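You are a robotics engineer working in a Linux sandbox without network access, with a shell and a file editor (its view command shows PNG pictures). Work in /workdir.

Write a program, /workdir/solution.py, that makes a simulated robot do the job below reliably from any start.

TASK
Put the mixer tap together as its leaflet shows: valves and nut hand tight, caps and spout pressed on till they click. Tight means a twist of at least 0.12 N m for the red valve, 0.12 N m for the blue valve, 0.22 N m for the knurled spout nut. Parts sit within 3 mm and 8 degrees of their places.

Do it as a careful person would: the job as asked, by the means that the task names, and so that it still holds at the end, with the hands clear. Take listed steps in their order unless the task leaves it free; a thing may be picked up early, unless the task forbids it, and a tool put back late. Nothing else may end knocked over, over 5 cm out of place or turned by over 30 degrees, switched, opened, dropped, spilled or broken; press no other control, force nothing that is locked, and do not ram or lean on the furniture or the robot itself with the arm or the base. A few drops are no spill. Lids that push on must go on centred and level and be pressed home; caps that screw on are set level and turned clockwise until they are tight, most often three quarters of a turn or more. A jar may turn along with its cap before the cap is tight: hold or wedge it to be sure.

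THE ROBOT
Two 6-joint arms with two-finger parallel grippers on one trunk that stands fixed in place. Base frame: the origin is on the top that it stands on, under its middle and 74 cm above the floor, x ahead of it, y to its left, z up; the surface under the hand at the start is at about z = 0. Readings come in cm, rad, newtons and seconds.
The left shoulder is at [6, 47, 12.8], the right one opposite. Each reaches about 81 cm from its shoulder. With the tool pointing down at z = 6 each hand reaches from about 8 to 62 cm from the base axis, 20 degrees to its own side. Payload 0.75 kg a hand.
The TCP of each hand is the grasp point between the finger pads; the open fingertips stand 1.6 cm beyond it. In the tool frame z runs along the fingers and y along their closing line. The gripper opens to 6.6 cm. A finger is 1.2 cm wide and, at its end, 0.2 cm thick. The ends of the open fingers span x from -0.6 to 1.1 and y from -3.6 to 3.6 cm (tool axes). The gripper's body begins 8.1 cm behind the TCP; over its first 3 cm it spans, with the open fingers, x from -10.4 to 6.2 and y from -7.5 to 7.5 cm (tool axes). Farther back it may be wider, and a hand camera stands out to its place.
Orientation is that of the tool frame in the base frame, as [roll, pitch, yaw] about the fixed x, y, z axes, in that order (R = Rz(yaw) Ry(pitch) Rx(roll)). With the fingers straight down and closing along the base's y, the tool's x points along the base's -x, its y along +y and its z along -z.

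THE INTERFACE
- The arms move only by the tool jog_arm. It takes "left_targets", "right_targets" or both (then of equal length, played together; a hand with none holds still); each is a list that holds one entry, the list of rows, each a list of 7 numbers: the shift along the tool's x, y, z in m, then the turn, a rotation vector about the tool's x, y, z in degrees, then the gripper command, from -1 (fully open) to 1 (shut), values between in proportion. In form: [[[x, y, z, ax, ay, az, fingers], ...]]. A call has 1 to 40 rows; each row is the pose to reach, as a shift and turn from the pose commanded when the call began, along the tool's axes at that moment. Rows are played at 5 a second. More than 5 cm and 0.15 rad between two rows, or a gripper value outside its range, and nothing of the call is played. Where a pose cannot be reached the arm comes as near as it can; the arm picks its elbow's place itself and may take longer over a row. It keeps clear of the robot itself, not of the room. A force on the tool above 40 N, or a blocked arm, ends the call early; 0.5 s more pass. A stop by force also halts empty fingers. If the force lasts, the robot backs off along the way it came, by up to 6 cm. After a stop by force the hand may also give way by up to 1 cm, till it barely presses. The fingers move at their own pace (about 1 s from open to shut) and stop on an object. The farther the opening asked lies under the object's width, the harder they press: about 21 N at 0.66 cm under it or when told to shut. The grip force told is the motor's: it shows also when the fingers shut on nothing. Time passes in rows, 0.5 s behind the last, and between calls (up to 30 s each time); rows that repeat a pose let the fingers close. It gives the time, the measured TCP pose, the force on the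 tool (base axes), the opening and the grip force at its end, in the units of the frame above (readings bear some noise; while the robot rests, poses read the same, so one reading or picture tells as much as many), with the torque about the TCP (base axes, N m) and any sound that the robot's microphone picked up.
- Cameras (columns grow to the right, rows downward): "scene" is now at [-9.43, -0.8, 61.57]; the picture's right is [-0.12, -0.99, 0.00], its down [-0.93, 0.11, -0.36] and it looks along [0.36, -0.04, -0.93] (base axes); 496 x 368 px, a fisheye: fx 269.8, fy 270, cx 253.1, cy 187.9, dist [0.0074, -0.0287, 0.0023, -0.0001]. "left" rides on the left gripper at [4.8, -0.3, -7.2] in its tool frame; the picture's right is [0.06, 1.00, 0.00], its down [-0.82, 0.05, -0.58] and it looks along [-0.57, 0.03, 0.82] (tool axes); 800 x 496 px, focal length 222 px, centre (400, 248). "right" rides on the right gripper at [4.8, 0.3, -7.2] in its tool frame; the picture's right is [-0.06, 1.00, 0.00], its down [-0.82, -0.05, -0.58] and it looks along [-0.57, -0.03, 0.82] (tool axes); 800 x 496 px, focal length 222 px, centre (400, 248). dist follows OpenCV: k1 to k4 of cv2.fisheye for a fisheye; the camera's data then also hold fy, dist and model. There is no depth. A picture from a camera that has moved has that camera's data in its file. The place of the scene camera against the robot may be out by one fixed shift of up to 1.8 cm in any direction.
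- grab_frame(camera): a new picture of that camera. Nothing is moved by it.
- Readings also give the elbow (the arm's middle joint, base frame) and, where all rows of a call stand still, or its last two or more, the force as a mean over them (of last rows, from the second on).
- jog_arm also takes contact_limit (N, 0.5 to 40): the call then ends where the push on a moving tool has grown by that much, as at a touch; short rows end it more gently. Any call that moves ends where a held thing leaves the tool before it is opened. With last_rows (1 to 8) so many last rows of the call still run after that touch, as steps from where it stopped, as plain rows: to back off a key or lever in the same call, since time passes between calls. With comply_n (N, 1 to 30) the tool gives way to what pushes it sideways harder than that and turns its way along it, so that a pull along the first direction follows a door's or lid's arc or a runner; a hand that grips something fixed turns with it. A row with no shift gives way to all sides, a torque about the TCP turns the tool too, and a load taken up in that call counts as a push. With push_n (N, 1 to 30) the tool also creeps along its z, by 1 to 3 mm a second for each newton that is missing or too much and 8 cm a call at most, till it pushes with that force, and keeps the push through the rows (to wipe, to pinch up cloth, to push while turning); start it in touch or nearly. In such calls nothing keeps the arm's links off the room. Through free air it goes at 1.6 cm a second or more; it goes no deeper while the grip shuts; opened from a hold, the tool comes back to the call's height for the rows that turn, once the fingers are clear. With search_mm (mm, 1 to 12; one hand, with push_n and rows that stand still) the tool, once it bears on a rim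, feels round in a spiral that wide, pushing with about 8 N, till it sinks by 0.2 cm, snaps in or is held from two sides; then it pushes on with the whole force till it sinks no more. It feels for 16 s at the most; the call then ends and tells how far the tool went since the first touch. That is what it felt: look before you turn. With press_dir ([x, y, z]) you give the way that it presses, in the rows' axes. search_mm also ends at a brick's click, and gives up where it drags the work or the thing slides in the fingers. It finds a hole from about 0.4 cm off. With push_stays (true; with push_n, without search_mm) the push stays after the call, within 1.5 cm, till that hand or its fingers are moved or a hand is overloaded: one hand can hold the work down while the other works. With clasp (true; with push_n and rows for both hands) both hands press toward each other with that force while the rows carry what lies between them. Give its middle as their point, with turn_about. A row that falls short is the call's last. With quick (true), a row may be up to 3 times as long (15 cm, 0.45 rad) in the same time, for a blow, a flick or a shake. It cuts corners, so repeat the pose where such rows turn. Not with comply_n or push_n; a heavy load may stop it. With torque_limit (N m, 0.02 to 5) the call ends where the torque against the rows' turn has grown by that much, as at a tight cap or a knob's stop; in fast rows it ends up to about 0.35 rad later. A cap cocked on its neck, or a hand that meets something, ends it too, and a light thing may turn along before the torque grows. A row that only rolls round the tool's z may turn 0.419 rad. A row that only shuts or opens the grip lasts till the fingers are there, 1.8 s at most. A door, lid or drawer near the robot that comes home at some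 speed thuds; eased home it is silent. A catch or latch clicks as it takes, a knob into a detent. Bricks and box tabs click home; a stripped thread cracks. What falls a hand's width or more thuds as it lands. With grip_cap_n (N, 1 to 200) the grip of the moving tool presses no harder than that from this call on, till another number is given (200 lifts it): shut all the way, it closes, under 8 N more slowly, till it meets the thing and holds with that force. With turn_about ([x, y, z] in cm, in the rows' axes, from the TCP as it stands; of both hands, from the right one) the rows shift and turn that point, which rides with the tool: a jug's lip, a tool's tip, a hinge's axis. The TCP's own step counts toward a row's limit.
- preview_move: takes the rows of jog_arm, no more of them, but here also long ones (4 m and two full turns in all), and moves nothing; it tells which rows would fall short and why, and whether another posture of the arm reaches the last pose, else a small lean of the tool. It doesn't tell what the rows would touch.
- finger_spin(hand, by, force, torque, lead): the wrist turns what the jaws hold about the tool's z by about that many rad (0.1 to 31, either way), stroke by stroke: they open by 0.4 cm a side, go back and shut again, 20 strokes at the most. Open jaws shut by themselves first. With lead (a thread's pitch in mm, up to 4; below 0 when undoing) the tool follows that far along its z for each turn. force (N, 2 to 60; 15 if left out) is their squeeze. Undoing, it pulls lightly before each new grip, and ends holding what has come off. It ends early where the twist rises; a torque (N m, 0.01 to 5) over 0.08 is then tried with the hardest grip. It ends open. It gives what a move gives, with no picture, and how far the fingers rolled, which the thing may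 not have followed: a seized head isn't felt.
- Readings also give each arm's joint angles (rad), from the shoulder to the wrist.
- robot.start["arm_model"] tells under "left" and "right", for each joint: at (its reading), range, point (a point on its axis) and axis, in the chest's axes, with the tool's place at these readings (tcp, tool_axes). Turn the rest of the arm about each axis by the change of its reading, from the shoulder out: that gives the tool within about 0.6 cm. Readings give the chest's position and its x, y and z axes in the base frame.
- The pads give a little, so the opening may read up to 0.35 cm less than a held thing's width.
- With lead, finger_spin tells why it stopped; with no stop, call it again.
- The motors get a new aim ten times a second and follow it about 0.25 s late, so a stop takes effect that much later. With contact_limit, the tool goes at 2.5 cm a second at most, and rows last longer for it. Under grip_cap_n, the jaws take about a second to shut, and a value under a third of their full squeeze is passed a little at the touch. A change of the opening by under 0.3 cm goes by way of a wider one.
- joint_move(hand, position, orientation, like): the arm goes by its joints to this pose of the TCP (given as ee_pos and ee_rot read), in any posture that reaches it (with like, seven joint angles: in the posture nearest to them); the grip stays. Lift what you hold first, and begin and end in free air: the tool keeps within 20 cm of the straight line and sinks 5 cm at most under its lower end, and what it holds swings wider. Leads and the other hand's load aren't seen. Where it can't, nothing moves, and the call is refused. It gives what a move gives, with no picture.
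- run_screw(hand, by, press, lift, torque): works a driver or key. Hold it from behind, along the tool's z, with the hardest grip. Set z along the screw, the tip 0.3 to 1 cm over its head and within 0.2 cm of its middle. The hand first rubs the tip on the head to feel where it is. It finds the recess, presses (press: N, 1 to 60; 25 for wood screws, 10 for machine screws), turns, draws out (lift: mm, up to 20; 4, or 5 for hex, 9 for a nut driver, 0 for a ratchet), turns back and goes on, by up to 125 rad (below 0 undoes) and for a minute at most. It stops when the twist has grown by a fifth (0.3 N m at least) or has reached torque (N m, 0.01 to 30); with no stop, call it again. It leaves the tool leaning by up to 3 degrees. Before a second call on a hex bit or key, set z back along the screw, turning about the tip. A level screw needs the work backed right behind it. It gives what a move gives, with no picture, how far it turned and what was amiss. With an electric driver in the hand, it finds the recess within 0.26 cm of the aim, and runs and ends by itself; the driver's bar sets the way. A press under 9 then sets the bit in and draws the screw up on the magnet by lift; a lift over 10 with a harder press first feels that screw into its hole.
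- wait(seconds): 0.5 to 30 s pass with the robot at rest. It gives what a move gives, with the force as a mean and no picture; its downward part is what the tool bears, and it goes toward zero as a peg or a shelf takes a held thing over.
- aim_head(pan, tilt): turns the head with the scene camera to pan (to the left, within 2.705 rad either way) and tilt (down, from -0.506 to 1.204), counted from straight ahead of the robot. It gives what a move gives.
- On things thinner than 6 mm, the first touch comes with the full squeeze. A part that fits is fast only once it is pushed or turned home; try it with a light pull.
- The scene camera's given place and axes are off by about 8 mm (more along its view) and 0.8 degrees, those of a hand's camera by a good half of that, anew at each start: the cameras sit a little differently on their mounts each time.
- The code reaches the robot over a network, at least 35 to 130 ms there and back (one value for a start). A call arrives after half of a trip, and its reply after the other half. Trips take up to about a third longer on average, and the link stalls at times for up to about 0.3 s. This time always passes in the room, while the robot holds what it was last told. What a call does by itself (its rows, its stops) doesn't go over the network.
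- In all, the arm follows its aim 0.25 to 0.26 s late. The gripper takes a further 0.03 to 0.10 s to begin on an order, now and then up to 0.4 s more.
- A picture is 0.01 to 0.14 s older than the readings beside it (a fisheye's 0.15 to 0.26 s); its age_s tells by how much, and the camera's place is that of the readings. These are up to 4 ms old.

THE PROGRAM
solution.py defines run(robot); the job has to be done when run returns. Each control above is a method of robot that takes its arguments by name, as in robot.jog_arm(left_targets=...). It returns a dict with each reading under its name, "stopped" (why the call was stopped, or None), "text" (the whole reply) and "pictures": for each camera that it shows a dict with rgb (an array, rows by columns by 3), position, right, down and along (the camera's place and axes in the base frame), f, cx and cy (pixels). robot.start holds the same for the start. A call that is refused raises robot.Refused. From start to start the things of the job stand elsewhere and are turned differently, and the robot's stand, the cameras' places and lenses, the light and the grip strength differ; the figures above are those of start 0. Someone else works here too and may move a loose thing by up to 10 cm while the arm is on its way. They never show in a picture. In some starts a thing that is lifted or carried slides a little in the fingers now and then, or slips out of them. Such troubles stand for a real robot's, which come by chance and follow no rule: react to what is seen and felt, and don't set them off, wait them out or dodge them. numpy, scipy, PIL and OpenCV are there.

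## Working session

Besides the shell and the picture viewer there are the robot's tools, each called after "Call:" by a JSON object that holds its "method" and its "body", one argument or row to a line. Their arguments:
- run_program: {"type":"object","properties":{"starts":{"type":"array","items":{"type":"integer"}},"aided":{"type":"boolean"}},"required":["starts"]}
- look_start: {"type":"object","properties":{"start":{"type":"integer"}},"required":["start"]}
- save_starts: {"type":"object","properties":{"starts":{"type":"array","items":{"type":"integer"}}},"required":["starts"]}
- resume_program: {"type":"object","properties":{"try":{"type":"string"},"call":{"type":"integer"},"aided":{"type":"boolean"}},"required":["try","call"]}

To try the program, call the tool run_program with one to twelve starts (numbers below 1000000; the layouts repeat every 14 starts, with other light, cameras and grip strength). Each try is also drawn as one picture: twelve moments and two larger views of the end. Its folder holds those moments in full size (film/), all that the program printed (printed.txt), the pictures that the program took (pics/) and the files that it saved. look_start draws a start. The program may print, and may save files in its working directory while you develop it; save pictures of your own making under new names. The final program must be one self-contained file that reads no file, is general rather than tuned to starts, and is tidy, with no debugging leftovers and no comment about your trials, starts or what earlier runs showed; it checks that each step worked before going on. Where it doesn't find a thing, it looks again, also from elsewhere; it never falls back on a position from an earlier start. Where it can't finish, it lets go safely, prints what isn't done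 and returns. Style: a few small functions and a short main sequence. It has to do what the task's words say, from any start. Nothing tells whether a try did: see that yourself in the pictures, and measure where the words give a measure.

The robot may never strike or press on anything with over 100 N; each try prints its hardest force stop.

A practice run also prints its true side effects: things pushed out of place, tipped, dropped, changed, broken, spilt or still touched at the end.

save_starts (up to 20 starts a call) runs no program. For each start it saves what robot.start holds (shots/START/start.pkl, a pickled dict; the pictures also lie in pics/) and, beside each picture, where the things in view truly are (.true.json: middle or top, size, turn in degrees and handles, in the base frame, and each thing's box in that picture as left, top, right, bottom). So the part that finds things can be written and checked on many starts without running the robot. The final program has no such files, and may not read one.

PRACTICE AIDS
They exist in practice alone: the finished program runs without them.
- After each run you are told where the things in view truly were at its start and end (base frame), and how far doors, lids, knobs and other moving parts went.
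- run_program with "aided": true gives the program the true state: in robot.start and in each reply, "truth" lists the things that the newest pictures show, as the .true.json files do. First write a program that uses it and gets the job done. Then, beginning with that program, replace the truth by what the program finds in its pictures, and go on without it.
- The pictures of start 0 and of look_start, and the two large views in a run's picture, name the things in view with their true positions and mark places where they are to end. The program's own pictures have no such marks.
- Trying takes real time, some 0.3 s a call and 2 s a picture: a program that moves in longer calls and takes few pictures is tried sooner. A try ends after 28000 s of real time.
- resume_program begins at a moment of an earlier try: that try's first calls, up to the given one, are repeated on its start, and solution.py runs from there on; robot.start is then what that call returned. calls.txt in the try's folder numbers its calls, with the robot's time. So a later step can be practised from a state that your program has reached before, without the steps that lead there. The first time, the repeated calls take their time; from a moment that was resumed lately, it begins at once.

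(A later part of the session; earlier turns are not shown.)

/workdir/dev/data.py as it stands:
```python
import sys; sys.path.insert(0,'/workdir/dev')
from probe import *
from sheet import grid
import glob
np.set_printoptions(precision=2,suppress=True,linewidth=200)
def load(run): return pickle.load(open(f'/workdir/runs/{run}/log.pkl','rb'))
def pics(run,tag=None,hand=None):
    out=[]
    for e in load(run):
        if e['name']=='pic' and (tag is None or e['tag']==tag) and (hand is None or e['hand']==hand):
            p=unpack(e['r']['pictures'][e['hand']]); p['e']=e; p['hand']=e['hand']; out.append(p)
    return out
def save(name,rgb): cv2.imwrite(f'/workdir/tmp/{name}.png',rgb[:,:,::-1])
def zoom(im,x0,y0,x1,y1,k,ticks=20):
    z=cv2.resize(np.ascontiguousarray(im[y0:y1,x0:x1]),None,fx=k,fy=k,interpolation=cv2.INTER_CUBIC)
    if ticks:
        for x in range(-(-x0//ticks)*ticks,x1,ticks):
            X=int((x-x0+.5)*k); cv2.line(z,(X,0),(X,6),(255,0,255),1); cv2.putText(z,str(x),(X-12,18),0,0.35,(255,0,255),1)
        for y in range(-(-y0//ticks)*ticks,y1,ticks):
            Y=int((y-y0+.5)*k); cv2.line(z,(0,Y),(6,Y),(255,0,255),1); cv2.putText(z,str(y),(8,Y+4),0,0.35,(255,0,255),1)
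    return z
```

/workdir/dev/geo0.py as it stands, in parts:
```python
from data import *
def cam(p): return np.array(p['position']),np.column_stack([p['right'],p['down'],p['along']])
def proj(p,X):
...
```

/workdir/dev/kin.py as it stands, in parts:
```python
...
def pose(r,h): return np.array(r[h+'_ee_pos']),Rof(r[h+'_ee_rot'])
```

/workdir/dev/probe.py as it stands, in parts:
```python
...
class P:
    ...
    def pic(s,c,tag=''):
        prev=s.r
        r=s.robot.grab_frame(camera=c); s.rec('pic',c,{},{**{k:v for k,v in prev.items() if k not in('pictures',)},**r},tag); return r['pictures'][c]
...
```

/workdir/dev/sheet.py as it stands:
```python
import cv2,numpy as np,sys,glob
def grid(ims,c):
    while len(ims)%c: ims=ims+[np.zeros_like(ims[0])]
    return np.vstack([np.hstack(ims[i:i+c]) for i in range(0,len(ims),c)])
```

View /workdir/tmp/a.png

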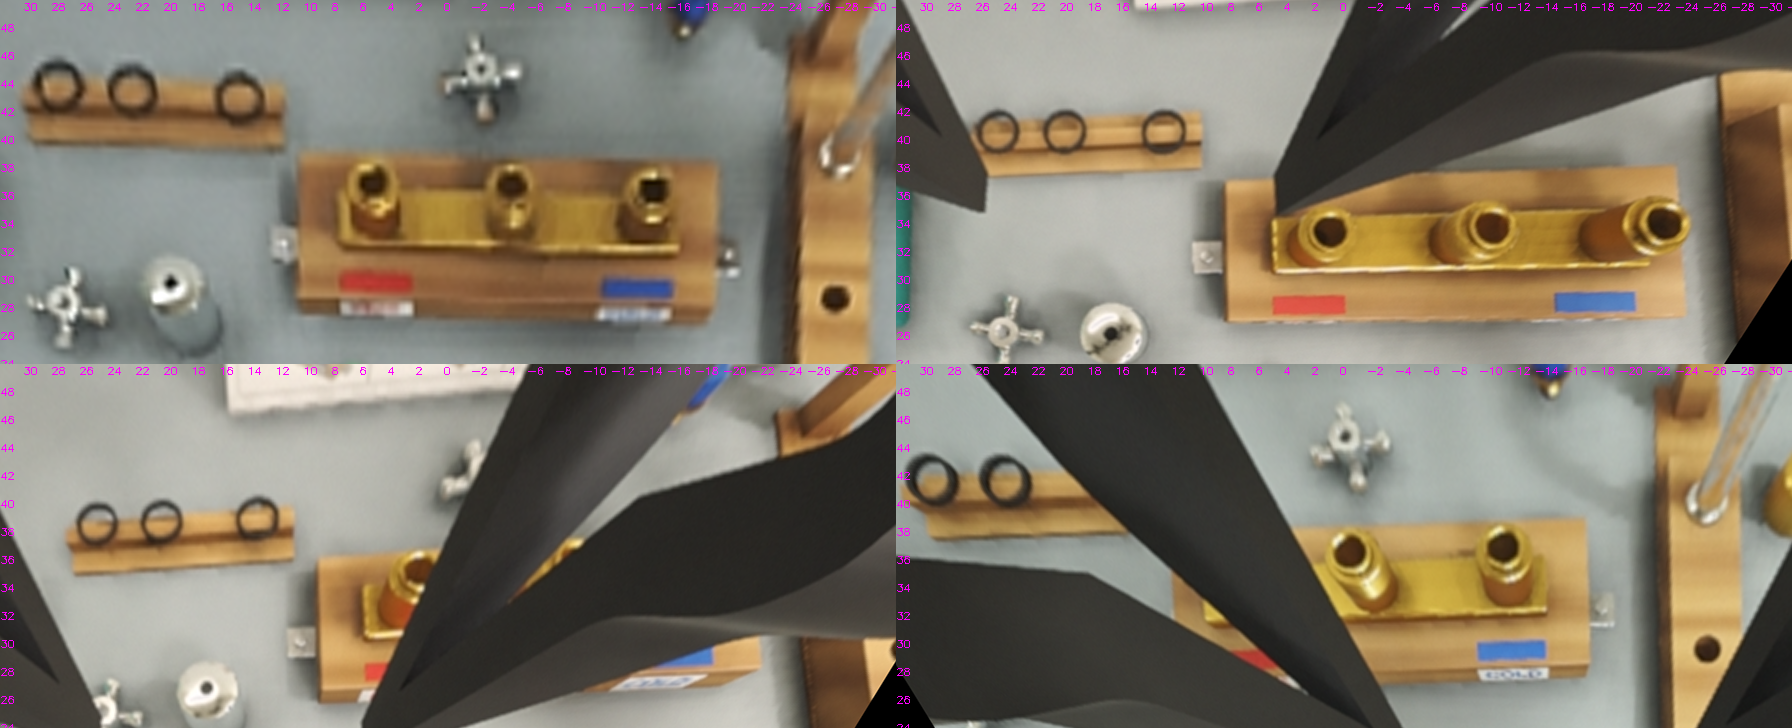

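```bash
cd /workdir; cat > dev/vis.py <<'E'
import cv2
import numpy as np
from scipy.spatial import ConvexHull
from scipy.spatial.transform import Rotation as Rot

def frame(p=(0, 0, 0), turn=(0, 0, 0)):
    T = np.eye(4); T[:3, :3] = Rot.from_rotvec(np.array(turn, float)).as_matrix(); T[:3, 3] = p
    return T
def twist(v): return frame(v[:3], v[3:6])
def untwist(T): return np.r_[T[:3, 3], Rot.from_matrix(T[:3, :3]).as_rotvec()]
def move(T, X): return X @ T[:3, :3].T + T[:3, 3]
inv = np.linalg.inv
def unit(v): return v / (np.linalg.norm(v, axis=-1, keepdims=True) + 1e-12)

class Pic:
    def __init__(s, p):
        s.rgb = p['rgb']; s.img = cv2.GaussianBlur(p['rgb'].astype('f4'), (0, 0), 0.6)
        s.read = np.eye(4); s.read[:3] = np.column_stack([p['right'], p['down'], p['along'], p['position']])
        s.read = twist(untwist(s.read)); s.T = s.read.copy()
        s.f = np.array([p['f'], p.get('fy', p['f'])]); s.c = np.array([p['cx'], p['cy']]) - 0.5; s.dist = p.get('dist')
        s.free = np.ones(s.rgb.shape[:2], 'u1')
    def lens(s, Y):
        if s.dist is None: return Y[..., :2] / np.maximum(Y[..., 2:], 0.1) * s.f + s.c
        r = np.hypot(Y[..., :1], Y[..., 1:2]) + 1e-9; t = np.arctan2(r, Y[..., 2:])
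        return Y[..., :2] / r * t * np.polyval([*s.dist[::-1], 1], t * t) * s.f + s.c
    def project(s, X): return s.lens((X - s.T[:3, 3]) @ s.T[:3, :3])
    def rays(s, uv):
        m = (np.asarray(uv, float) - s.c) / s.f
        if s.dist is not None:
            r = np.linalg.norm(m, axis=-1, keepdims=True) + 1e-9; t = r
            for _ in range(5): t = r / np.polyval([*s.dist[::-1], 1], t * t)
            m = m / r * np.tan(np.minimum(t, 1.5))
        return unit(np.concatenate([m, np.ones_like(m[..., :1])], -1)) @ s.T[:3, :3].T
    def on_plane(s, uv, z):
        d = s.rays(uv); return s.T[:3, 3] + d * (z - s.T[2, 3]) / d[..., 2:]
    def at(s, im, uv, mode=cv2.INTER_LINEAR):
        m = np.asarray(uv, 'f4').reshape(-1, uv.shape[-2], 2)
        return cv2.remap(im, m, None, mode).reshape(uv.shape[:-1] + im.shape[2:])

COLOUR = dict(wood=(190, 140, 80), brass=(190, 150, 50), red=(190, 40, 35), blue=(45, 85, 175), green=(50, 150, 60), white=(215, 215, 210),
              table=(150, 155, 158), chrome=(150, 155, 158), black=(35, 35, 35), bore=(50, 30, 20), any=(0, 0, 0), rim=(0, 0, 0))
MAT = list(COLOUR)
def contrast(a, b):
    if a == b: return np.zeros(3)
    if {a, b} & {'black', 'bore'}: return np.ones(3) / 3 * (-1 if a in ('black', 'bore') else 1)
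    if {a, b} & {'any', 'rim'} or {a, b} == {'chrome', 'table'} or {a, b} == {'wood', 'brass'}: return np.full(3, np.nan)
    ca, cb = np.array(COLOUR[a], float), np.array(COLOUR[b], float)
    if {a, b} <= {'white', 'table', 'chrome'}: return np.ones(3) / 3 * (1 if a == 'white' else -1)
    d = ca / ca.sum() - cb / cb.sum(); m = unit(ca + cb)
    return unit(d - m * (d @ m)) * 1.2
INK = np.array([[contrast(a, b) for b in MAT] for a in MAT])

class Solid:
    def __init__(s, V, mat):
        s.V = np.asarray(V, float); s.mat = MAT.index(mat)
        E = ConvexHull(s.V).equations; s.planes = E[np.unique(E.round(5), axis=0, return_index=True)[1]]
        s.mid = s.V.mean(0); s.size = np.linalg.norm(s.V - s.mid, axis=1).max()
def circle(r, z, n=32, at=(0, 0)):
    a = np.arange(n) * 2 * np.pi / n
    return np.column_stack([at[0] + r * np.cos(a), at[1] + r * np.sin(a), np.full(n, z)])
def lathe(mat, *profile, n=32, at=(0, 0)): return Solid(np.vstack([circle(r, z, n, at) for r, z in profile]), mat)
def cyl(mat, r, z0, z1, **k): return lathe(mat, (r, z0), (r, z1), **k)
def disc(mat, r, z, **k): return cyl(mat, r, z, z + 0.01, **k)
def box(mat, xs, ys, zs): return Solid([(x, y, z) for x in xs for y in ys for z in zs], mat)

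def first_hit(solids, eye, dirs):
    best = np.full(len(dirs), np.inf); which = np.full(len(dirs), -1)
    for i, s in enumerate(solids):
        w = s.mid - eye; near = np.flatnonzero(w @ w - (dirs @ w) ** 2 < s.size ** 2)
        if not len(near): continue
        a = s.planes[:, :3] @ eye + s.planes[:, 3]; b = dirs[near] @ s.planes[:, :3].T + 1e-12; t = -a / b
        t0 = np.where(b < 0, t, 0).max(1); t1 = np.where(b > 0, t, np.inf).min(1)
        ok = (t0 < t1) & (t0 < best[near]); best[near[ok]] = t0[ok]; which[near[ok]] = i
    return which, best

def outline(pic, solids, T, gap=4.0, ground='table'):
    """edge samples: X (object frame), normals in picture, ink, (solid, vertex a, vertex b, share)"""
    C = inv(pic.T) @ T; out = []
    for i, s in enumerate(solids):
        Y = move(C, s.V)
        if Y[:, 2].max() < 1: continue
        d = unit(C[:3, :3] @ s.mid + C[:3, 3]) if Y[:, 2].min() < 0.5 else None
        E = np.linalg.inv(C)[:3, 3]; w = unit(s.mid - E)
        if Y[:, 2].min() < 0.5:
            w = s.planes[np.argmax(s.planes[:, :3] @ E + s.planes[:, 3]), :3] * -1
        else: w = C[2, :3]
        u = unit(np.cross(w, [0.3, 0.5, 0.81])); v = np.cross(w, u); D = s.V - E
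        h = cv2.convexHull((np.column_stack([D @ u, D @ v]) / np.maximum(D @ w, 1e-3)[:, None]).astype('f4'), returnPoints=False)[:, 0]
        h2 = np.roll(h, -1); L = np.linalg.norm(s.V[h2] - s.V[h], axis=1) / np.linalg.norm(D[h] + D[h2], axis=1) * 2 * pic.f[0]
        cum = np.r_[0, np.cumsum(L)]; t = np.interp(np.arange(gap / 2, cum[-1], gap), cum, np.arange(len(cum)))
        k = np.minimum(t.astype(int), len(h) - 1); t = (t - k)[:, None]; A, B = s.V[h[k]], s.V[h2[k]]
        out.append(np.column_stack([A + (B - A) * t, unit(B - A), np.full(len(k), i), h[k], h2[k], t]))
    if not out: return None
    S = np.vstack(out); Y = move(C, S[:, :3]); uv = pic.lens(Y)
    ok = (Y[:, 2] > 1) & (pic.at(pic.free, np.clip(uv, -9, 9999), cv2.INTER_NEAREST) > 0); S, Y, uv = S[ok], Y[ok], uv[ok]
    if not len(S): return None
    tan = unit(pic.lens(Y + 0.01 * S[:, 3:6] @ C[:3, :3].T) - uv); n = np.column_stack([tan[:, 1], -tan[:, 0]])
    Ti = inv(T); eye = move(Ti, pic.T[:3, 3]); mats = np.array([s.mat for s in solids] + [MAT.index(ground)])
    hit = first_hit(solids, eye, pic.rays(np.vstack([uv - 0.5 * n, uv + 1.2 * n])) @ T[:3, :3])[0].reshape(2, -1)
    ink = INK[mats[hit[0]], mats[hit[1]]]; ok = (hit[0] == S[:, 6]) & (ink != 0).any(1)
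    return dict(X=S[ok, :3], n=n[ok], ink=ink[ok], src=S[ok, 6:])

def profiles(pic, uv, E, reach):
    k = np.arange(-reach - 1, reach + 2); P = uv[:, None] + k[:, None] * E['n'][:, None]; t = E['n'][:, None, ::-1] * [1, -1]
    I = (pic.at(pic.img, P) + pic.at(pic.img, P + t) + pic.at(pic.img, P - t)) / 3
    D = (I[:, :-2] - I[:, 2:]) / (I[:, 1:-1].mean(2, keepdims=True) * 0.5 + 60)
    signed = np.einsum('nkc,nc->nk', D, E['ink'])
    g = np.where(np.isnan(signed), np.linalg.norm(D, axis=2) * 0.5, np.maximum(signed, 0))
    return g * pic.at(pic.free, P[:, 1:-1], cv2.INTER_NEAREST)

def match(pic, uv, E, reach):
    g = profiles(pic, uv, E, reach + 1); a, b, c = g[:, :-2], g[:, 1:-1], g[:, 2:]; k = np.arange(-reach, reach + 1)
    s = np.where((b > a) & (b >= c), b / (b + 0.15), 0); j = (s * np.exp(-(k / reach) ** 2)).argmax(1); i = np.arange(len(j))
    a, b, c = a[i, j], b[i, j], c[i, j]
    return k[j] + np.clip(0.5 * (a - c) / (a - 2 * b + c - 1e-9), -.5, .5), s[i, j] * (b > 0.03)

def fit(pic, solids, T, sigma, reaches=(12, 8, 5, 3, 3, 2), gap=4.0, about=np.eye(4), ground='table', T0=None):
    """pose T (object->base) refined by edges. prior sigma on twist in the frame `about` (object frame)."""
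    T0 = T if T0 is None else T0; A, Ai = about, inv(about); v = untwist(Ai @ inv(T0) @ T @ A); W0 = np.diag(1 / np.asarray(sigma, float) ** 2)
    at = lambda v: T0 @ A @ twist(v) @ Ai
    for reach in reaches:
        E = outline(pic, solids, at(v), gap, ground)
        if E is None or len(E['X']) < 8: return T, 0, None
        uv = pic.project(move(at(v), E['X'])); d, s = match(pic, uv, E, reach)
        J = np.column_stack([((pic.project(move(at(v + e), E['X'])) - uv) * E['n']).sum(1) / 1e-4 for e in np.eye(6) * 1e-4])
        step = np.zeros(6)
        for c in (1.0, 0.6, 0.4, 0.3):
            r = d - J @ step; w = s / (1 + (r / max(c * reach, 0.7)) ** 2) ** 2 * 0.5 / (1 + 0.02 * reach ** 2)
            H = J.T @ (J * w[:, None]); step = np.linalg.solve(H + W0, J.T @ (w * d) - W0 @ v)
        v = v + step
    r = d - J @ step; E.update(target=uv + d[:, None] * E['n'], s=s, r=r, H=H)
    return at(v), np.mean(s * np.exp(-0.5 * r ** 2)), E

def draw(pic, solids, T, im=None, k=1, col=(0, 255, 0), gap=2.0):
    im = cv2.resize(pic.rgb, None, fx=k, fy=k, interpolation=cv2.INTER_CUBIC) if im is None else im
    E = outline(pic, solids, T, gap)
    if E is not None:
        for u, v in (pic.project(move(T, E['X'])) + 0.5) * k - 0.5: cv2.circle(im, (int(round(u)), int(round(v))), 0, col, 1)
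    return im
E
cat > dev/jig0.py <<'E'
from data import *
from vis import *
G=dict(bx0=-5.3,bx1=5.3,by=15,bz=2.5,ax=2.0,ay=12,az=3.2,sp=9.5,pr=1.7,pz=6.0,lr=1.25,lz=6.4,br=1.0,px0=-4.6,px1=-3.2,py0=7,py1=12,mr=1.7,mz=6.0,mlz=6.4,mbr=1.0,mlr=1.25)
def jig(G):
    g=type('G',(),G)
    S=[box('wood',(g.bx0,g.bx1),(-g.by,g.by),(0,g.bz)),box('brass',(-g.ax,g.ax),(-g.ay,g.ay),(g.bz,g.az)),
       box('red',(g.px0,g.px1),(g.py0,g.py1),(g.bz,g.bz+.02)),box('blue',(g.px0,g.px1),(-g.py1,-g.py0),(g.bz,g.bz+.02))]
    for y in (-g.sp,0,g.sp):
        pr,pz,lr,lz,br=(g.pr,g.pz,g.lr,g.lz,g.br) if y else (g.mr,g.mz,g.mlr,g.mlz,g.mbr)
        S+=[cyl('brass',pr,g.az,pz,at=(0,y)),disc('rim',pr,pz,at=(0,y)),cyl('brass',lr,pz,lz,at=(0,y)),disc('bore',br,lz,at=(0,y))]
    return S
def finger_mask(p):
    dark=(cv2.GaussianBlur(p.rgb,(0,0),1.5).max(2)<95).astype('u1'); dark=cv2.morphologyEx(dark,cv2.MORPH_OPEN,np.ones((5,5)))
    return dark
def classes(p):
    l=np.log(p.img+12); a=l[...,0]-l[...,1]; b=l[...,1]-l[...,2]
    red=(a>0.75)&(b<0.4); blue=(a+b<-0.6)&(b<-0.25); warm=(a+b>0.4)&~red&(a>0); 
    return red,blue,warm
def coarse(p,S,T,rng,sig,about):
    red,blue,warm=classes(p); maps={'red':red,'blue':blue,'wood':warm,'brass':warm,'rim':warm,'table':~(red|blue|warm)}
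    g=type('G',(),G); X=[];M=[];W=[]
    pts=lambda xs,ys,z:[(x,y,z) for x in xs for y in ys]
    sets=[('red',pts([-3.9],np.linspace(7.3,11.7,6),2.5),3),('blue',pts([-3.9],-np.linspace(7.3,11.7,6),2.5),3),
      ('wood',pts([-4.9,4.9],np.linspace(-14.5,14.5,14),2.5)+pts(np.linspace(-4,4,4),[-14.5,14.5],2.5)+pts([-3.9],[-12.6,-6.4,6.4,12.6],2.5),1),
      ('table',pts([6.0],np.linspace(-14.5,14.5,14),2.5)+pts([-6.0],np.linspace(-14.5,14.5,14),0)+pts(np.linspace(-4,4,4),[-16.5,16.5],1),1)]
    best=np.zeros(6); Ai=inv(about)
    for blur,sc in ((10,1),(6,.5),(4,.25),(2,.12),(1.5,.06)):
        V=best+rng.normal(size=(1500,6))*sig*sc; V[0]=best
        Ts=np.tile(np.eye(4),(len(V),1,1)); Ts[:,:3,:3]=Rot.from_rotvec(V[:,3:]).as_matrix(); Ts[:,:3,3]=V[:,:3]; Ts=T@about@Ts@Ai
        sco=-0.3*((V/sig)**2).sum(1)
        for m,X,w in sets:
            X=np.array(X); uv=np.clip(p.project(np.einsum('nij,kj->nki',Ts[:,:3,:3],X)+Ts[:,None,:3,3]),-99,2000)
            im=cv2.GaussianBlur(((maps[m]-0.3)*p.free).astype('f4'),(0,0),blur); sco=sco+w*p.at(im,uv).sum(1)
        best=V[sco.argmax()]
    return T@about@twist(best)@Ai
def getpics(run,tag):
    out=[]; A=pics(run)
    for h in SIDE:
        Ps=[a for a in A if a['hand']==h and a['e']['r'][h+'_width']>6.5]
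        m=np.percentile([cv2.GaussianBlur(a['rgb'],(0,0),1).max(2) for a in Ps],80,axis=0)<100
        free=1-cv2.dilate(m.astype('u1'),np.ones((9,9),'u1')); free[:3]=free[-3:]=0; free[:,:3]=free[:,-3:]=0
        for a in Ps:
            if a['e']['tag'] in tag:
                p=Pic(a); p.free=free; p.hand=h; p.e=a['e']; out.append(p)
    return out
if __name__=='__main__':
    S=jig(G); rng=np.random.default_rng(0)
    P=getpics('006_start0',['jig']); ims=[]
    for p in P[::6]:
        T=frame([33.3,-4.3,0]); tcp=np.array(p.e['r'][p.hand+'_ee_pos']); about=frame(tcp-T[:3,3])
        T1=coarse(p,S,T,rng,np.array([1,1,.7,.06,.06,.06]),about)
        T2,q,E=fit(p,S,T1,[2,2,2,.1,.1,.1]); print(q,untwist(inv(about)@inv(T)@T2@about)*[1,1,1,57,57,57])
        ims.append(draw(p,S,T2)[::-1,::-1])
    save('a',grid(ims,2))
E
time python3 dev/jig0.py
```

```text
0.35179447723508234 [ 0.19 -0.27 -0.3  -3.36  2.98  0.17]
0.3586151718322518 [ 0.55 -0.52 -1.   -4.47  5.04  0.19]
0.3815865435268713 [ 0.21 -0.03 -0.37 -2.72  3.32  1.2 ]
0.36520933215524404 [-0.17  1.22 -0.98 -1.   -0.64  2.15]
0.36122363251083733 [-0.67  0.83 -0.9  -0.47 -0.96  2.47]
0.3876054501396974 [-0.43  1.13 -1.12  0.46 -1.8   2.26]
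real	0m2.813s
user	0m2.664s
sys	0m0.296s
```

View /workdir/tmp/a.png

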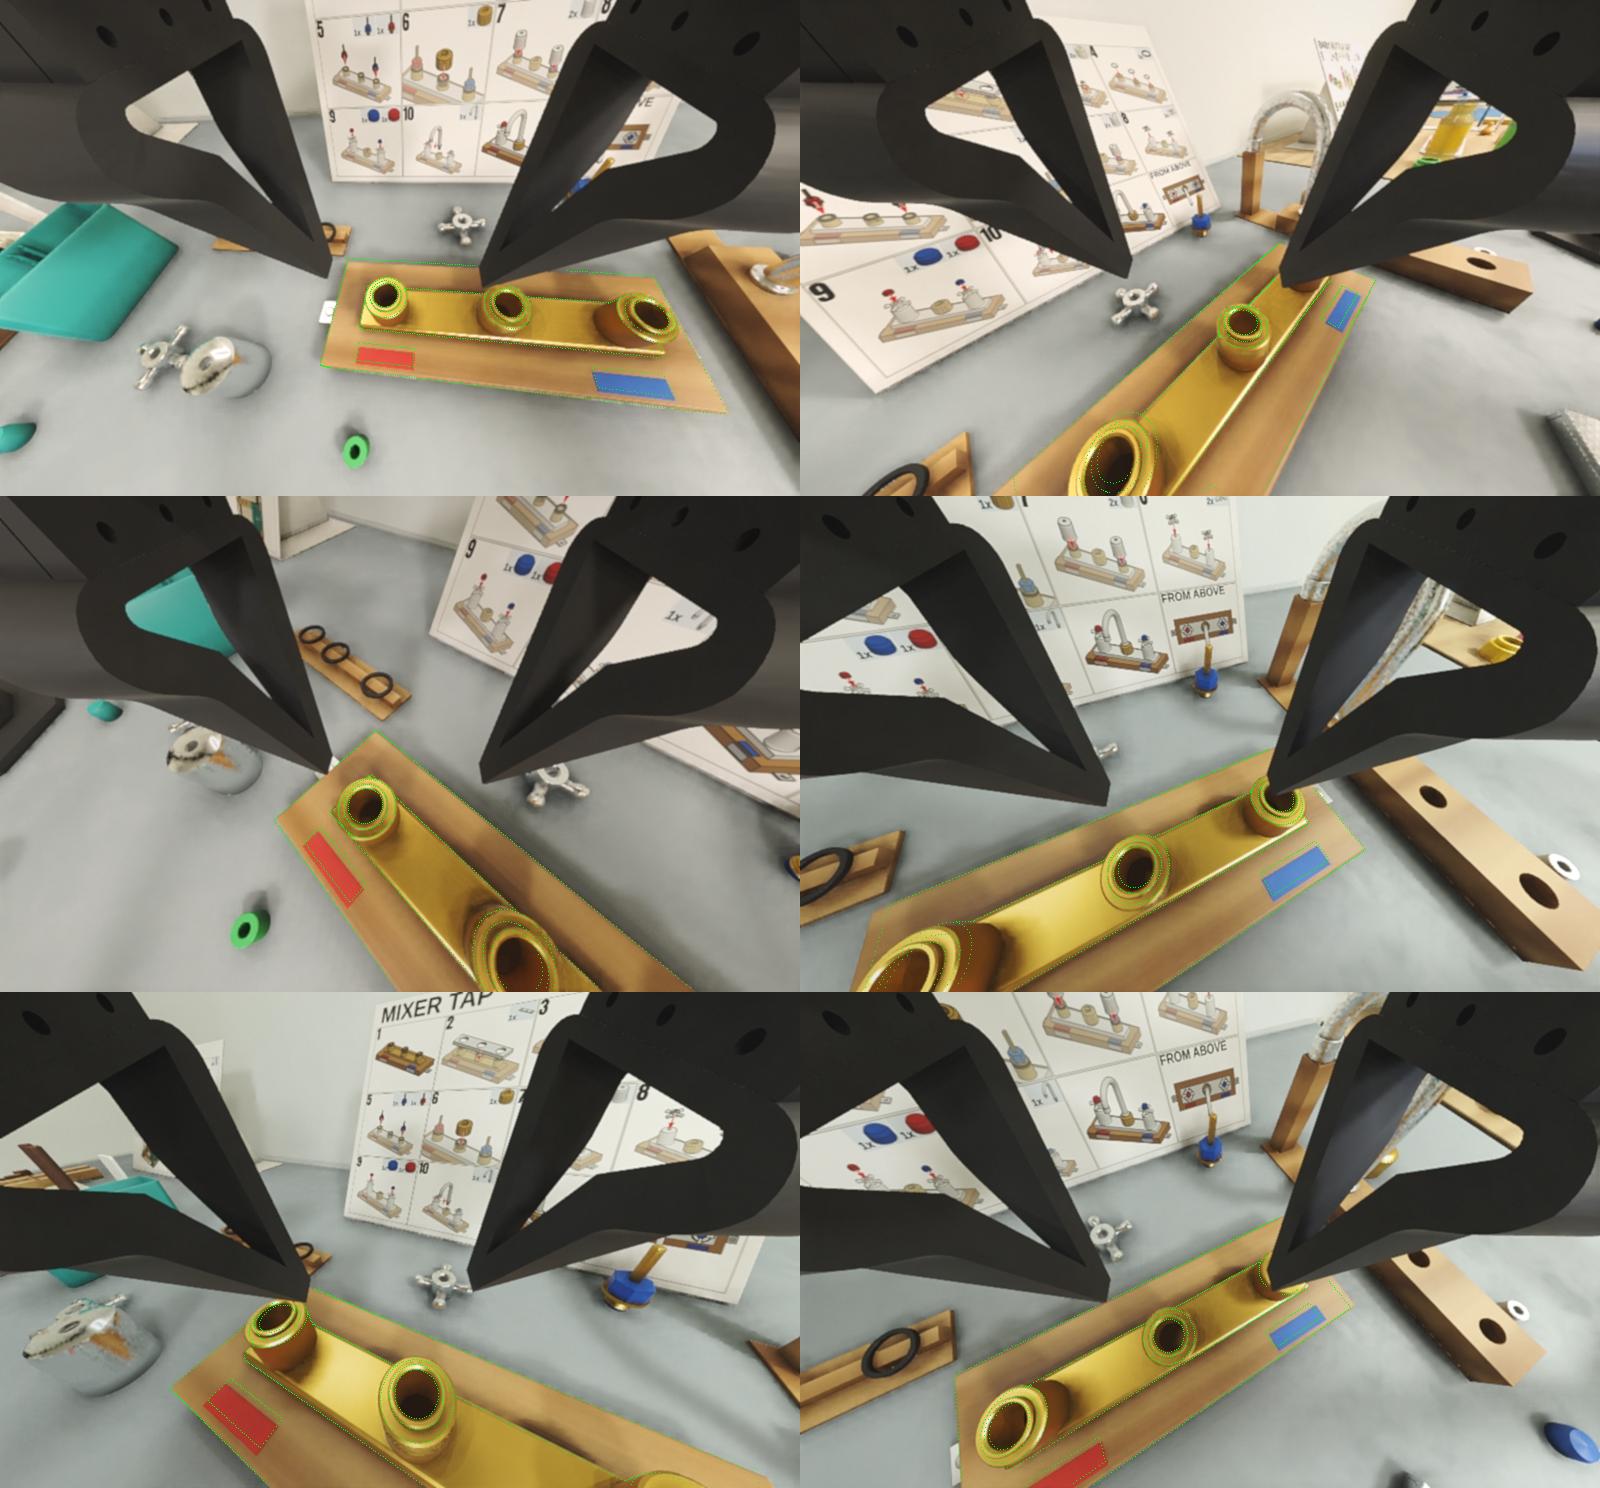

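```bash
cd /workdir; cat > dev/ba.py <<'E'
from vis import *
def refine_geometry(make,G,free,items,reaches,sig=(2,2,2,.1,.1,.1),gsig=0.5,verbose=True,focal=False):
    """items: list of [pic,T]"""
    for reach in reaches:
        S=make(G); Sd=[make({**G,k:G[k]+1e-3}) for k in free]; n=len(free)+1
        H=np.eye(n)/gsig**2; H[-1,-1]=1/.02**2 if focal else 1e12; b=np.zeros(n); qs=[]
        for it in items:
            p,T=it[:2]; sg=it[2] if len(it)>2 else sig; ab=it[3] if len(it)>3 else np.eye(4)
            T,q,E=fit(p,S,T,sg,reaches=(reach,),about=ab); it[1]=T; qs.append(q)
            if E is None: continue
            src=E['src']; i=src[:,0].astype(int); a=src[:,1].astype(int); c=src[:,2].astype(int); t=src[:,3:]
            def pts(S):
                off=np.cumsum([0]+[len(s.V) for s in S]); V=np.vstack([s.V for s in S]); return V[off[i]+a]*(1-t)+V[off[i]+c]*t
            uv=p.project(move(T,E['X'])); r=((E['target']-uv)*E['n']).sum(1)
            Jg=np.column_stack([((p.project(move(T,pts(s)))-uv)*E['n']).sum(1)/1e-3 for s in Sd]+[((uv-p.c)*E['n']).sum(1)])
            Jp=np.column_stack([((p.project(move(T@ab@twist(e)@inv(ab),E['X']))-uv)*E['n']).sum(1)/1e-4 for e in np.eye(6)*1e-4])
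            w=E['s']/(1+(r/max(.5*reach,.8))**2)**2
            A=Jp.T@(Jp*w[:,None])+np.diag(1/np.array(sg)**2); B=Jg.T@(Jp*w[:,None]); K=B@inv(A)
            H+=Jg.T@(Jg*w[:,None])-K@B.T; b+=Jg.T@(w*r)-K@(Jp.T@(w*r))
        d=np.linalg.solve(H,b)
        for k,x in zip(free,d): G[k]+=x
        if focal:
            for it in items: it[0].f=it[0].f*(1+d[-1])
    if verbose: print(round(np.mean(qs),3),{k:round(float(G[k]),2) for k in free},items[0][0].f)
    return qs
E
cat > dev/jig1.py <<'E'
from jig0 import *
from ba import *
S=jig(G); rng=np.random.default_rng(0); items=[]
for run,c in (('006_start0',[33.3,-4.3,0]),('006_start3',[38.3,-4.3,0])):
  for p in getpics(run,['jig']):
    T=frame(c); tcp=np.array(p.e['r'][p.hand+'_ee_pos']); about=frame(tcp-T[:3,3])
    T1=coarse(p,S,T,rng,np.array([1,1,.7,.06,.06,.06]),about)
    T2,q,E=fit(p,S,T1,[2,2,2,.1,.1,.1])
    if q>0.3: items.append([p,T2])
print(len(items))
free=[k for k in G if k!='sp']
refine_geometry(jig,G,free,items,(12,10,8,8,6,6,5))
refine_geometry(jig,G,free,items,(4,4,3,3,3,2))
qs=refine_geometry(jig,G,free,items,(3,3,2,2),focal=True); print(np.round(qs,2))
pickle.dump(G,open('tmp/G.pkl','wb'))
S=jig(G); ims=[]
for p,T in items[3::11]:
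    u,v=p.project(move(T,np.array([[0,9.5*(1 if p.hand=='left' else -1),5.]])))[0].astype(int); u=np.clip(u,100,700); v=np.clip(v,70,426)
    ims.append(draw(p,S,T,k=3)[(v-70)*3:(v+70)*3,(u-100)*3:(u+100)*3][::-1,::-1])
save('a',grid(ims,3))
E
time python3 dev/jig1.py
```

```text
62
0.52 {'bx0': -5.29, 'bx1': 5.07, 'by': 15.12, 'bz': 2.55, 'ax': 1.86, 'ay': 12.0, 'az': 3.53, 'pr': 1.77, 'pz': 6.15, 'lr': 0.89, 'lz': 6.58, 'br': 0.99, 'px0': -4.89, 'px1': -3.54, 'py0': 6.96, 'py1': 12.0, 'mr': 1.75, 'mz': 5.97, 'mlz': 6.52, 'mbr': 1.0, 'mlr': 0.78} [221.5 221.5]
0.539 {'bx0': -5.31, 'bx1': 5.06, 'by': 15.13, 'bz': 2.52, 'ax': 1.86, 'ay': 12.0, 'az': 3.52, 'pr': 1.78, 'pz': 6.15, 'lr': 0.79, 'lz': 6.56, 'br': 0.98, 'px0': -4.9, 'px1': -3.55, 'py0': 6.96, 'py1': 12.01, 'mr': 1.8, 'mz': 6.11, 'mlz': 6.51, 'mbr': 0.99, 'mlr': 0.75} [221.5 221.5]
0.541 {'bx0': -5.32, 'bx1': 5.05, 'by': 15.14, 'bz': 2.55, 'ax': 1.85, 'ay': 12.01, 'az': 3.55, 'pr': 1.78, 'pz': 6.19, 'lr': 0.76, 'lz': 6.59, 'br': 0.98, 'px0': -4.91, 'px1': -3.56, 'py0': 6.97, 'py1': 12.01, 'mr': 1.81, 'mz': 6.15, 'mlz': 6.54, 'mbr': 0.99, 'mlr': 0.71} [220.32 220.32]
[0.6  0.56 0.53 0.6  0.48 0.52 0.62 0.52 0.49 0.51 0.62 0.6  0.54 0.55 0.58 0.54 0.49 0.55 0.51 0.55 0.48 0.59 0.51 0.58 0.52 0.48 0.53 0.52 0.48 0.49 0.51 0.5  0.59 0.64 0.56 0.62 0.59 0.52 0.47
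 0.58 0.62 0.52 0.59 0.65 0.6  0.56 0.56 0.64 0.59 0.51 0.5  0.48 0.39 0.5  0.57 0.46 0.45 0.48 0.54 0.49 0.6  0.51]
real	0m22.614s
user	0m22.394s
sys	0m0.492s
```

View /workdir/tmp/a.png

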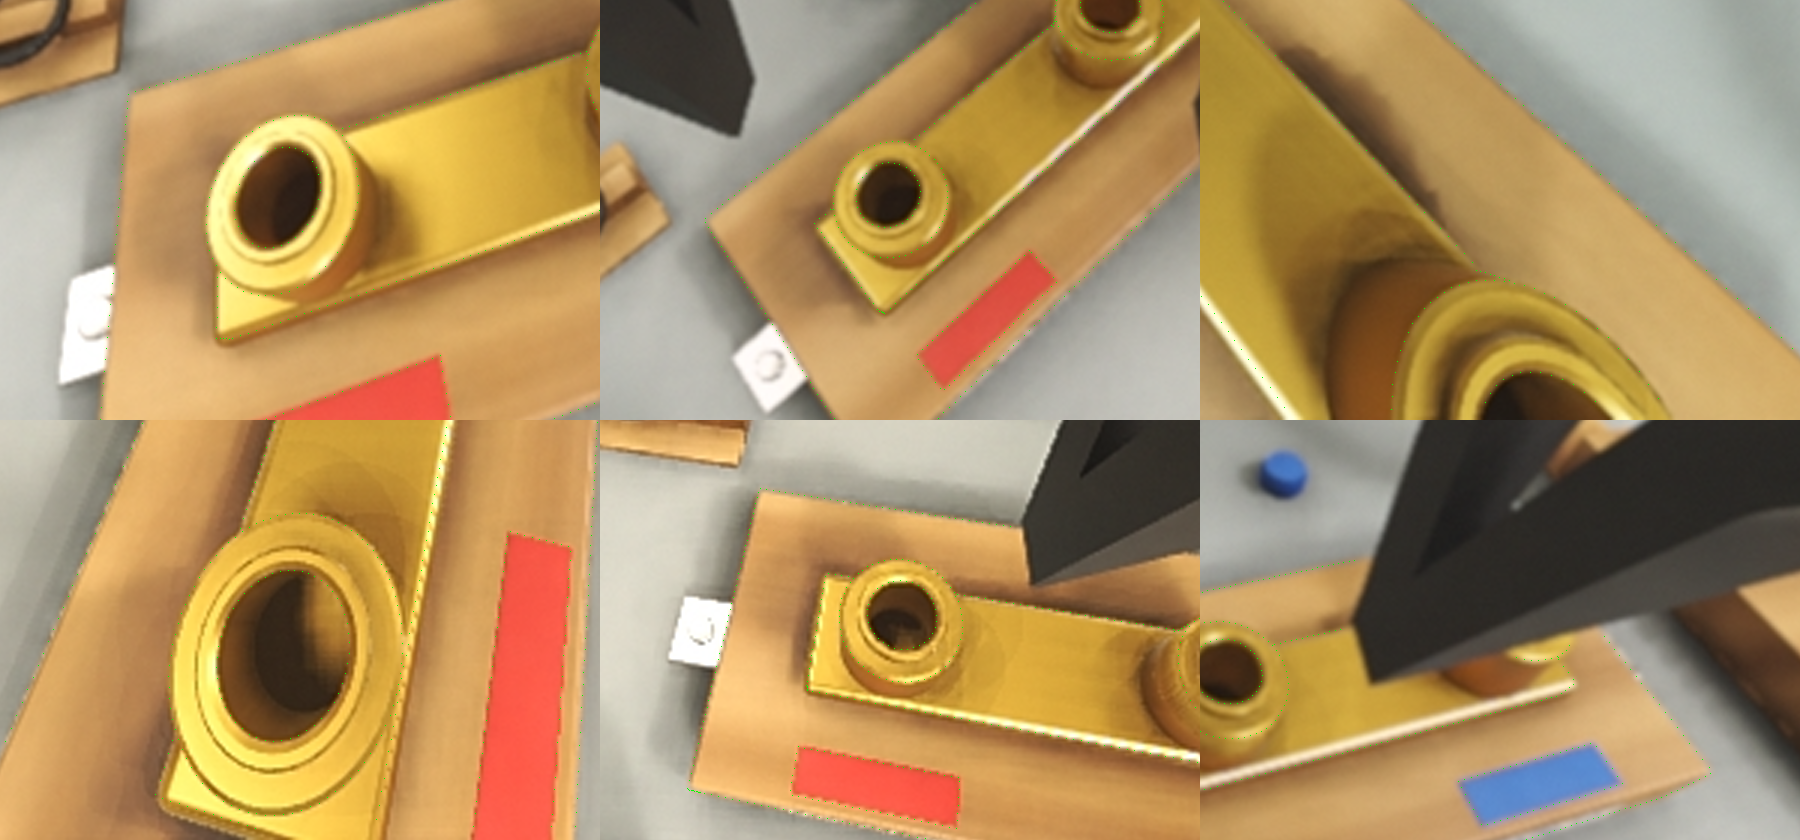

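```bash
cd /workdir; cat > dev/jig2.py <<'E'
from jig0 import *
from ba import *
G.update(bx0=-5.31,bx1=5.06,by=15.13,bz=2.53,ax=1.86,ay=12.0,az=3.52,pr=1.78,pz=6.16,lr=1.25,lz=6.56,br=0.985,px0=-4.9,px1=-3.55,py0=6.97,py1=12.01,mr=1.8,mz=6.14,mlz=6.54,mbr=.985,mlr=1.25)
if __name__=='__main__':
  S=jig(G); rng=np.random.default_rng(0); out={}
  for k,c in ((0,[33.3,-4.3,0]),(3,[38.3,-4.3,0]),(4,[38.3,-4.3,0]),(2,[33.3,-9.3,0]),(7,[33.3,-14.3,0]),(10,[38.3,-14.3,0])):
    items={'left':[],'right':[]}
    for p in getpics(f'006_start{k}',['jig','survey']):
        T=frame(c); tcp=np.array(p.e['r'][p.hand+'_ee_pos']); about=frame(tcp-T[:3,3]); best=(0,)
        for tr in range(3):
            T1=coarse(p,S,T,rng,np.array([1.5,1.5,.7,.06,.06,.06]),about)
            T2,q,E=fit(p,S,T1,[2,2,2,.1,.1,.1])
            if q>best[0]: best=(q,T2,E)
            if q>.48: break
        if best[0]>0.42 and len(best[2]['X'])>200:
            items[p.hand].append([p,best[1]])
            e=p.e; out.setdefault((k,p.hand),[]).append(dict(read=p.read,C=inv(p.read)@best[1],H=best[2]['H'],q=ik(p.hand,*pose(e['r'],p.hand)),qc=ik(p.hand,*e['cmd'][p.hand]),pose=pose(e['r'],p.hand),tag=e['tag'],c=c,n=len(best[2]['X'])))
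    for h in SIDE:
        print(k,h,len(items[h]),end=' '); refine_geometry(jig,dict(G),['by','bz','lz'],items[h],(3,2,2),focal=True)
  pickle.dump(out,open('tmp/cal.pkl','wb'))
E
time python3 dev/jig2.py
cat > dev/cal1.py <<'E'
from data import *
from vis import *
from scipy.optimize import least_squares
D=pickle.load(open('tmp/cal.pkl','rb'))
def TT(p,R): T=np.eye(4); T[:3,:3]=R; T[:3,3]=p; return T
def grav(q):
    a=np.sin(q[1]+A1); b=np.sin(q[1]+q[2]); return a,b
def model(h,d,x,use):
    q=d['q']; R=d['pose'][1]
    dq=x[0:6]*use[0]+0.; a,b=grav(q)
    dq[1]+=use[1]*(x[6]*a+x[7]*b); dq[2]+=use[1]*x[8]*b
    F=rz(SIDE[h]*q[0])@ry(q[1]+q[2]); t=np.cross(R[:,2],[0,0,-1]); dq[4]+=use[1]*x[9]*(t@(F@rz(SIDE[h]*q[3]))[:,1])
    e=q-d['qc']-np.array([0,.021,.007,-.002,0,0]); dq+=use[2]*x[10:16]*np.clip(e/[.003,.015,.008,.002,.004,.004],-1,1)
    M=inv(TT(*d['pose']))@d['read']
    return frame(x[25:28]*use[4])@TT(*fk(h,q+dq))@twist(x[16:22]*use[3])@M@d['C'], frame([d['c'][0]+x[22],d['c'][1]+x[23],0],[0,0,x[24]])
sig=np.r_[[.1]*6,[.05]*4,[.02]*6,[1]*3,[.1]*3,5,5,.2,1,1,1]
def res(x,h,L,use):
    out=[]
    for d in L:
        J,J0=model(h,d,x,use); tcp=frame(d['pose'][0]); out.append(untwist(inv(tcp)@J@inv(J0)@tcp))
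    return np.array(out)
if __name__=='__main__':
  for use in ((0,0,0,1,0),(1,0,0,1,0),(1,1,0,1,0),(1,1,1,1,0),(1,1,1,1,1)):
    print(use)
    for (k,h),L in D.items():
        s=least_squares(lambda x:np.r_[(res(x*sig,h,L,use)/[.1,.1,.1,.004,.004,.004]).ravel(),x],np.zeros(len(sig)),loss='soft_l1')
        x=s.x*sig; r=res(x,h,L,use)
        print(k,h[0],np.r_[np.median(abs(r[:,:3]),0)*15,np.median(abs(r[:,3:]),0)*57*1.5],*(['dq',x[:6]*57,'g',x[6:10]*57,'b',x[10:16]*57,'cam',x[16:19],x[19:22]*57,'jig',x[22:24],round(x[24]*57,1)] if use==(1,1,1,1,0) else []))
E
time python3 dev/cal1.py
```

```text
0 left 17 0.517 {'by': 15.13, 'bz': 2.55, 'lz': 6.57} [220. 220.]
0 right 20 0.497 {'by': 15.14, 'bz': 2.51, 'lz': 6.57} [220.67 220.67]
3 left 17 0.547 {'by': 15.15, 'bz': 2.53, 'lz': 6.54} [220.3 220.3]
3 right 17 0.476 {'by': 15.13, 'bz': 2.54, 'lz': 6.57} [221.44 221.44]
4 left 19 0.493 {'by': 15.18, 'bz': 2.5, 'lz': 6.56} [220.51 220.51]
4 right 16 0.463 {'by': 15.13, 'bz': 2.55, 'lz': 6.57} [219.61 219.61]
2 left 19 0.517 {'by': 15.18, 'bz': 2.5, 'lz': 6.53} [221.94 221.94]
2 right 22 0.553 {'by': 15.15, 'bz': 2.49, 'lz': 6.56} [221.91 221.91]
7 left 16 0.508 {'by': 15.24, 'bz': 2.49, 'lz': 6.56} [220.94 220.94]
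7 right 16 0.49 {'by': 15.18, 'bz': 2.53, 'lz': 6.56} [221. 221.]
10 left 15 0.488 {'by': 15.27, 'bz': 2.48, 'lz': 6.57} [219.84 219.84]
10 right 20 0.493 {'by': 15.12, 'bz': 2.55, 'lz': 6.56} [219.74 219.74]
(0, 0, 0, 1, 0)
0 l [1.09 2.32 4.52 0.8  1.86 0.43]
0 r [3.89 5.13 1.74 1.67 0.95 0.69]
3 l [1.42 2.92 1.47 0.38 0.57 0.16]
3 r [2.83 3.16 2.4  0.77 0.53 0.33]
4 l [2.7  2.13 3.45 1.12 3.63 1.1 ]
4 r [1.96 3.31 1.39 1.14 1.47 0.12]
2 l [1.81 1.65 3.31 1.17 2.01 0.28]
2 r [2.81 4.91 2.6  2.34 0.93 0.98]
7 l [2.19 2.54 2.53 1.52 0.8  0.92]
7 r [1.19 3.2  2.88 0.57 1.09 0.2 ]
10 l [1.79 1.18 1.74 1.49 0.38 0.22]
10 r [2.42 2.27 1.17 1.66 0.66 0.24]
(1, 0, 0, 1, 0)
0 l [1.39 1.83 1.58 0.13 0.2  0.1 ]
0 r [2.53 4.03 2.33 0.24 0.43 0.26]
3 l [1.84 2.71 1.82 0.25 0.21 0.17]
3 r [2.25 2.58 1.62 0.26 0.47 0.2 ]
4 l [2.92 1.89 1.26 0.27 0.69 0.31]
4 r [1.36 2.37 2.55 0.29 0.29 0.27]
2 l [1.36 1.1  1.46 0.16 0.23 0.15]
2 r [2.11 3.2  1.69 0.23 0.6  0.21]
7 l [1.33 2.07 1.11 0.54 0.45 0.31]
7 r [1.66 2.76 2.74 0.22 0.23 0.1 ]
10 l [2.01 0.48 0.73 0.1  0.31 0.17]
10 r [2.26 2.54 0.79 0.2  0.66 0.2 ]
(1, 1, 0, 1, 0)
0 l [1.31 1.65 1.95 0.38 0.3  0.17]
0 r [1.98 2.87 1.03 0.34 0.43 0.13]
3 l [1.92 1.58 1.23 0.37 0.2  0.08]
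3 r [1.93 1.85 1.58 0.37 0.52 0.13]
4 l [1.59 1.01 1.17 0.34 0.41 0.23]
4 r [1.09 2.01 1.81 0.48 0.24 0.21]
2 l [1.54 1.02 1.98 0.26 0.28 0.16]
2 r [2.59 3.68 1.11 0.16 0.72 0.17]
7 l [1.53 0.9  1.36 0.53 0.41 0.19]
7 r [1.76 2.56 1.68 0.24 0.18 0.11]
10 l [1.64 0.65 0.62 0.14 0.25 0.21]
10 r [2.35 2.88 1.08 0.2  0.63 0.18]
(1, 1, 1, 1, 0)
0 l [0.89 1.54 1.12 0.3  0.24 0.16] dq [-0.68 -1.39 -0.38 -4.29  1.91  0.89] g [ 1.46 -0.05  0.76 -1.89] b [-0.22  0.09 -0.05 -0.11 -0.13 -0.06] cam [ 0.64  0.15 -0.28] [ 0.31  0.11 -0.9 ] jig [1.21 1.74] 3.0
0 r [2.13 2.39 0.66 0.24 0.48 0.17] dq [-4.92  1.79  2.84  2.41  0.77  0.8 ] g [ 2.   -4.6  -1.14 -1.55] b [-0.14  0.02 -0.14 -0.14 -0.05 -0.11] cam [-0.43 -0.35 -0.39] [-0.06  0.42  0.8 ] jig [ 2.13 -2.02] -4.6
3 l [1.57 1.3  0.51 0.33 0.19 0.13] dq [-1.18 -1.19  2.83  0.66 -0.05  0.59] g [ 2.32 -3.02 -0.64 -1.26] b [-0.11  0.1   0.01  0.04 -0.15 -0.  ] cam [ 0.12 -0.26  0.02] [-0.01  0.53 -0.59] jig [0.45 1.14] 1.0
3 r [2.07 2.01 1.16 0.51 0.41 0.18] dq [-2.73 -3.34  1.19 -1.19  0.39  0.1 ] g [ 2.5   0.12  0.85 -2.15] b [-0.12  0.17 -0.01  0.09  0.09  0.04] cam [-0.55 -0.07 -0.56] [-0.37 -0.54  0.1 ] jig [ 1.55 -2.18] -3.1
4 l [1.35 0.86 1.08 0.38 0.36 0.23] dq [-1.79  4.03  3.03  3.3  -4.09  1.09] g [ 1.62 -5.94 -2.67 -3.35] b [ 0.   -0.05 -0.16  0.02 -0.18 -0.14] cam [ 0.16 -0.14 -0.21] [-0.01  0.7  -1.09] jig [ 2.31 -0.18] 1.5
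4 r [1.12 2.13 1.5  0.37 0.21 0.22] dq [ 1.05  0.12  1.99  0.84  3.01 -0.88] g [ 1.53 -2.17 -1.09 -0.52] b [-0.    0.13  0.19  0.05  0.13 -0.08] cam [ 0.5  -0.37 -1.23] [-0.43 -1.17 -0.88] jig [-2.49  0.72] 1.0
2 l [1.27 1.21 1.52 0.21 0.31 0.12] dq [-2.44 -0.38  2.15 -0.87  3.28 -0.2 ] g [ 2.12 -2.58 -1.04 -2.49] b [-0.07  0.09 -0.05 -0.01 -0.03  0.03] cam [ 0.46  0.21 -0.86] [0.56 0.34 0.2 ] jig [1.39 1.64] 3.3
2 r [1.6  2.95 0.81 0.24 0.64 0.19] dq [-3.82  4.43 -1.1  -2.87 -2.42 -2.  ] g [ 1.17 -5.43  1.3  -0.79] b [-0.21  0.03 -0.1  -0.1  -0.18 -0.07] cam [ 0.15  0.06 -0.81] [ 0.61 -0.44 -2.  ] jig [ 3.67 -2.36] -5.1
7 l [1.4  0.52 0.99 0.38 0.38 0.26] dq [-0.5   1.68  0.62  3.27  2.81 -0.15] g [ 1.02 -2.62 -2.24 -2.78] b [-0.29 -0.77 -0.24  0.22  0.42 -0.03] cam [-0.35  0.17 -0.25] [0.95 0.15 0.15] jig [-1.06  3.2 ] -0.7
7 r [1.78 2.23 1.94 0.17 0.2  0.14] dq [-2.81  4.47  4.88  0.44 -1.5   0.36] g [ 1.   -4.13 -6.75 -2.55] b [-0.12 -0.04 -0.17 -0.12 -0.09  0.05] cam [-0.39 -0.13 -0.93] [-0.12 -0.11  0.36] jig [2.87 4.5 ] -2.4
10 l [1.6  0.58 0.66 0.14 0.27 0.2 ] dq [-1.51 -1.04  3.47  2.24  2.37 -1.87] g [ 1.72 -4.   -2.43 -3.62] b [-0.06 -2.82 -0.14 -0.07  0.05  0.25] cam [ 1.04  0.22 -0.8 ] [-0.3  -1.15  1.83] jig [0.26 0.5 ] 0.4
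10 r [1.5  1.72 0.93 0.24 0.56 0.26] dq [2.   0.58 0.5  1.68 2.09 0.44] g [ 1.36 -1.48 -0.59 -0.48] b [-0.18  0.16  0.1  -0.07  0.06 -0.03] cam [-0.33 -0.22 -1.03] [0.8  0.04 0.44] jig [-2.36  1.97] 2.4
(1, 1, 1, 1, 1)
0 l [1.4  1.63 1.14 0.29 0.21 0.18]
0 r [1.65 2.06 0.87 0.19 0.47 0.17]
3 l [1.55 1.25 0.52 0.33 0.2  0.11]
3 r [2.63 1.71 1.35 0.44 0.43 0.15]
4 l [1.45 0.99 0.85 0.36 0.35 0.23]
4 r [1.27 1.24 1.48 0.32 0.2  0.14]
2 l [1.36 1.53 1.58 0.21 0.32 0.13]
2 r [1.98 2.84 0.83 0.24 0.72 0.15]
7 l [1.21 0.81 0.87 0.39 0.36 0.25]
7 r [1.43 2.09 1.86 0.21 0.24 0.16]
10 l [1.38 0.76 0.63 0.13 0.18 0.15]
10 r [1.44 1.33 0.93 0.22 0.56 0.2 ]
real	1m46.106s
user	1m46.005s
sys	0m0.399s

real	1m23.697s
user	1m23.747s
sys	0m0.075s
```

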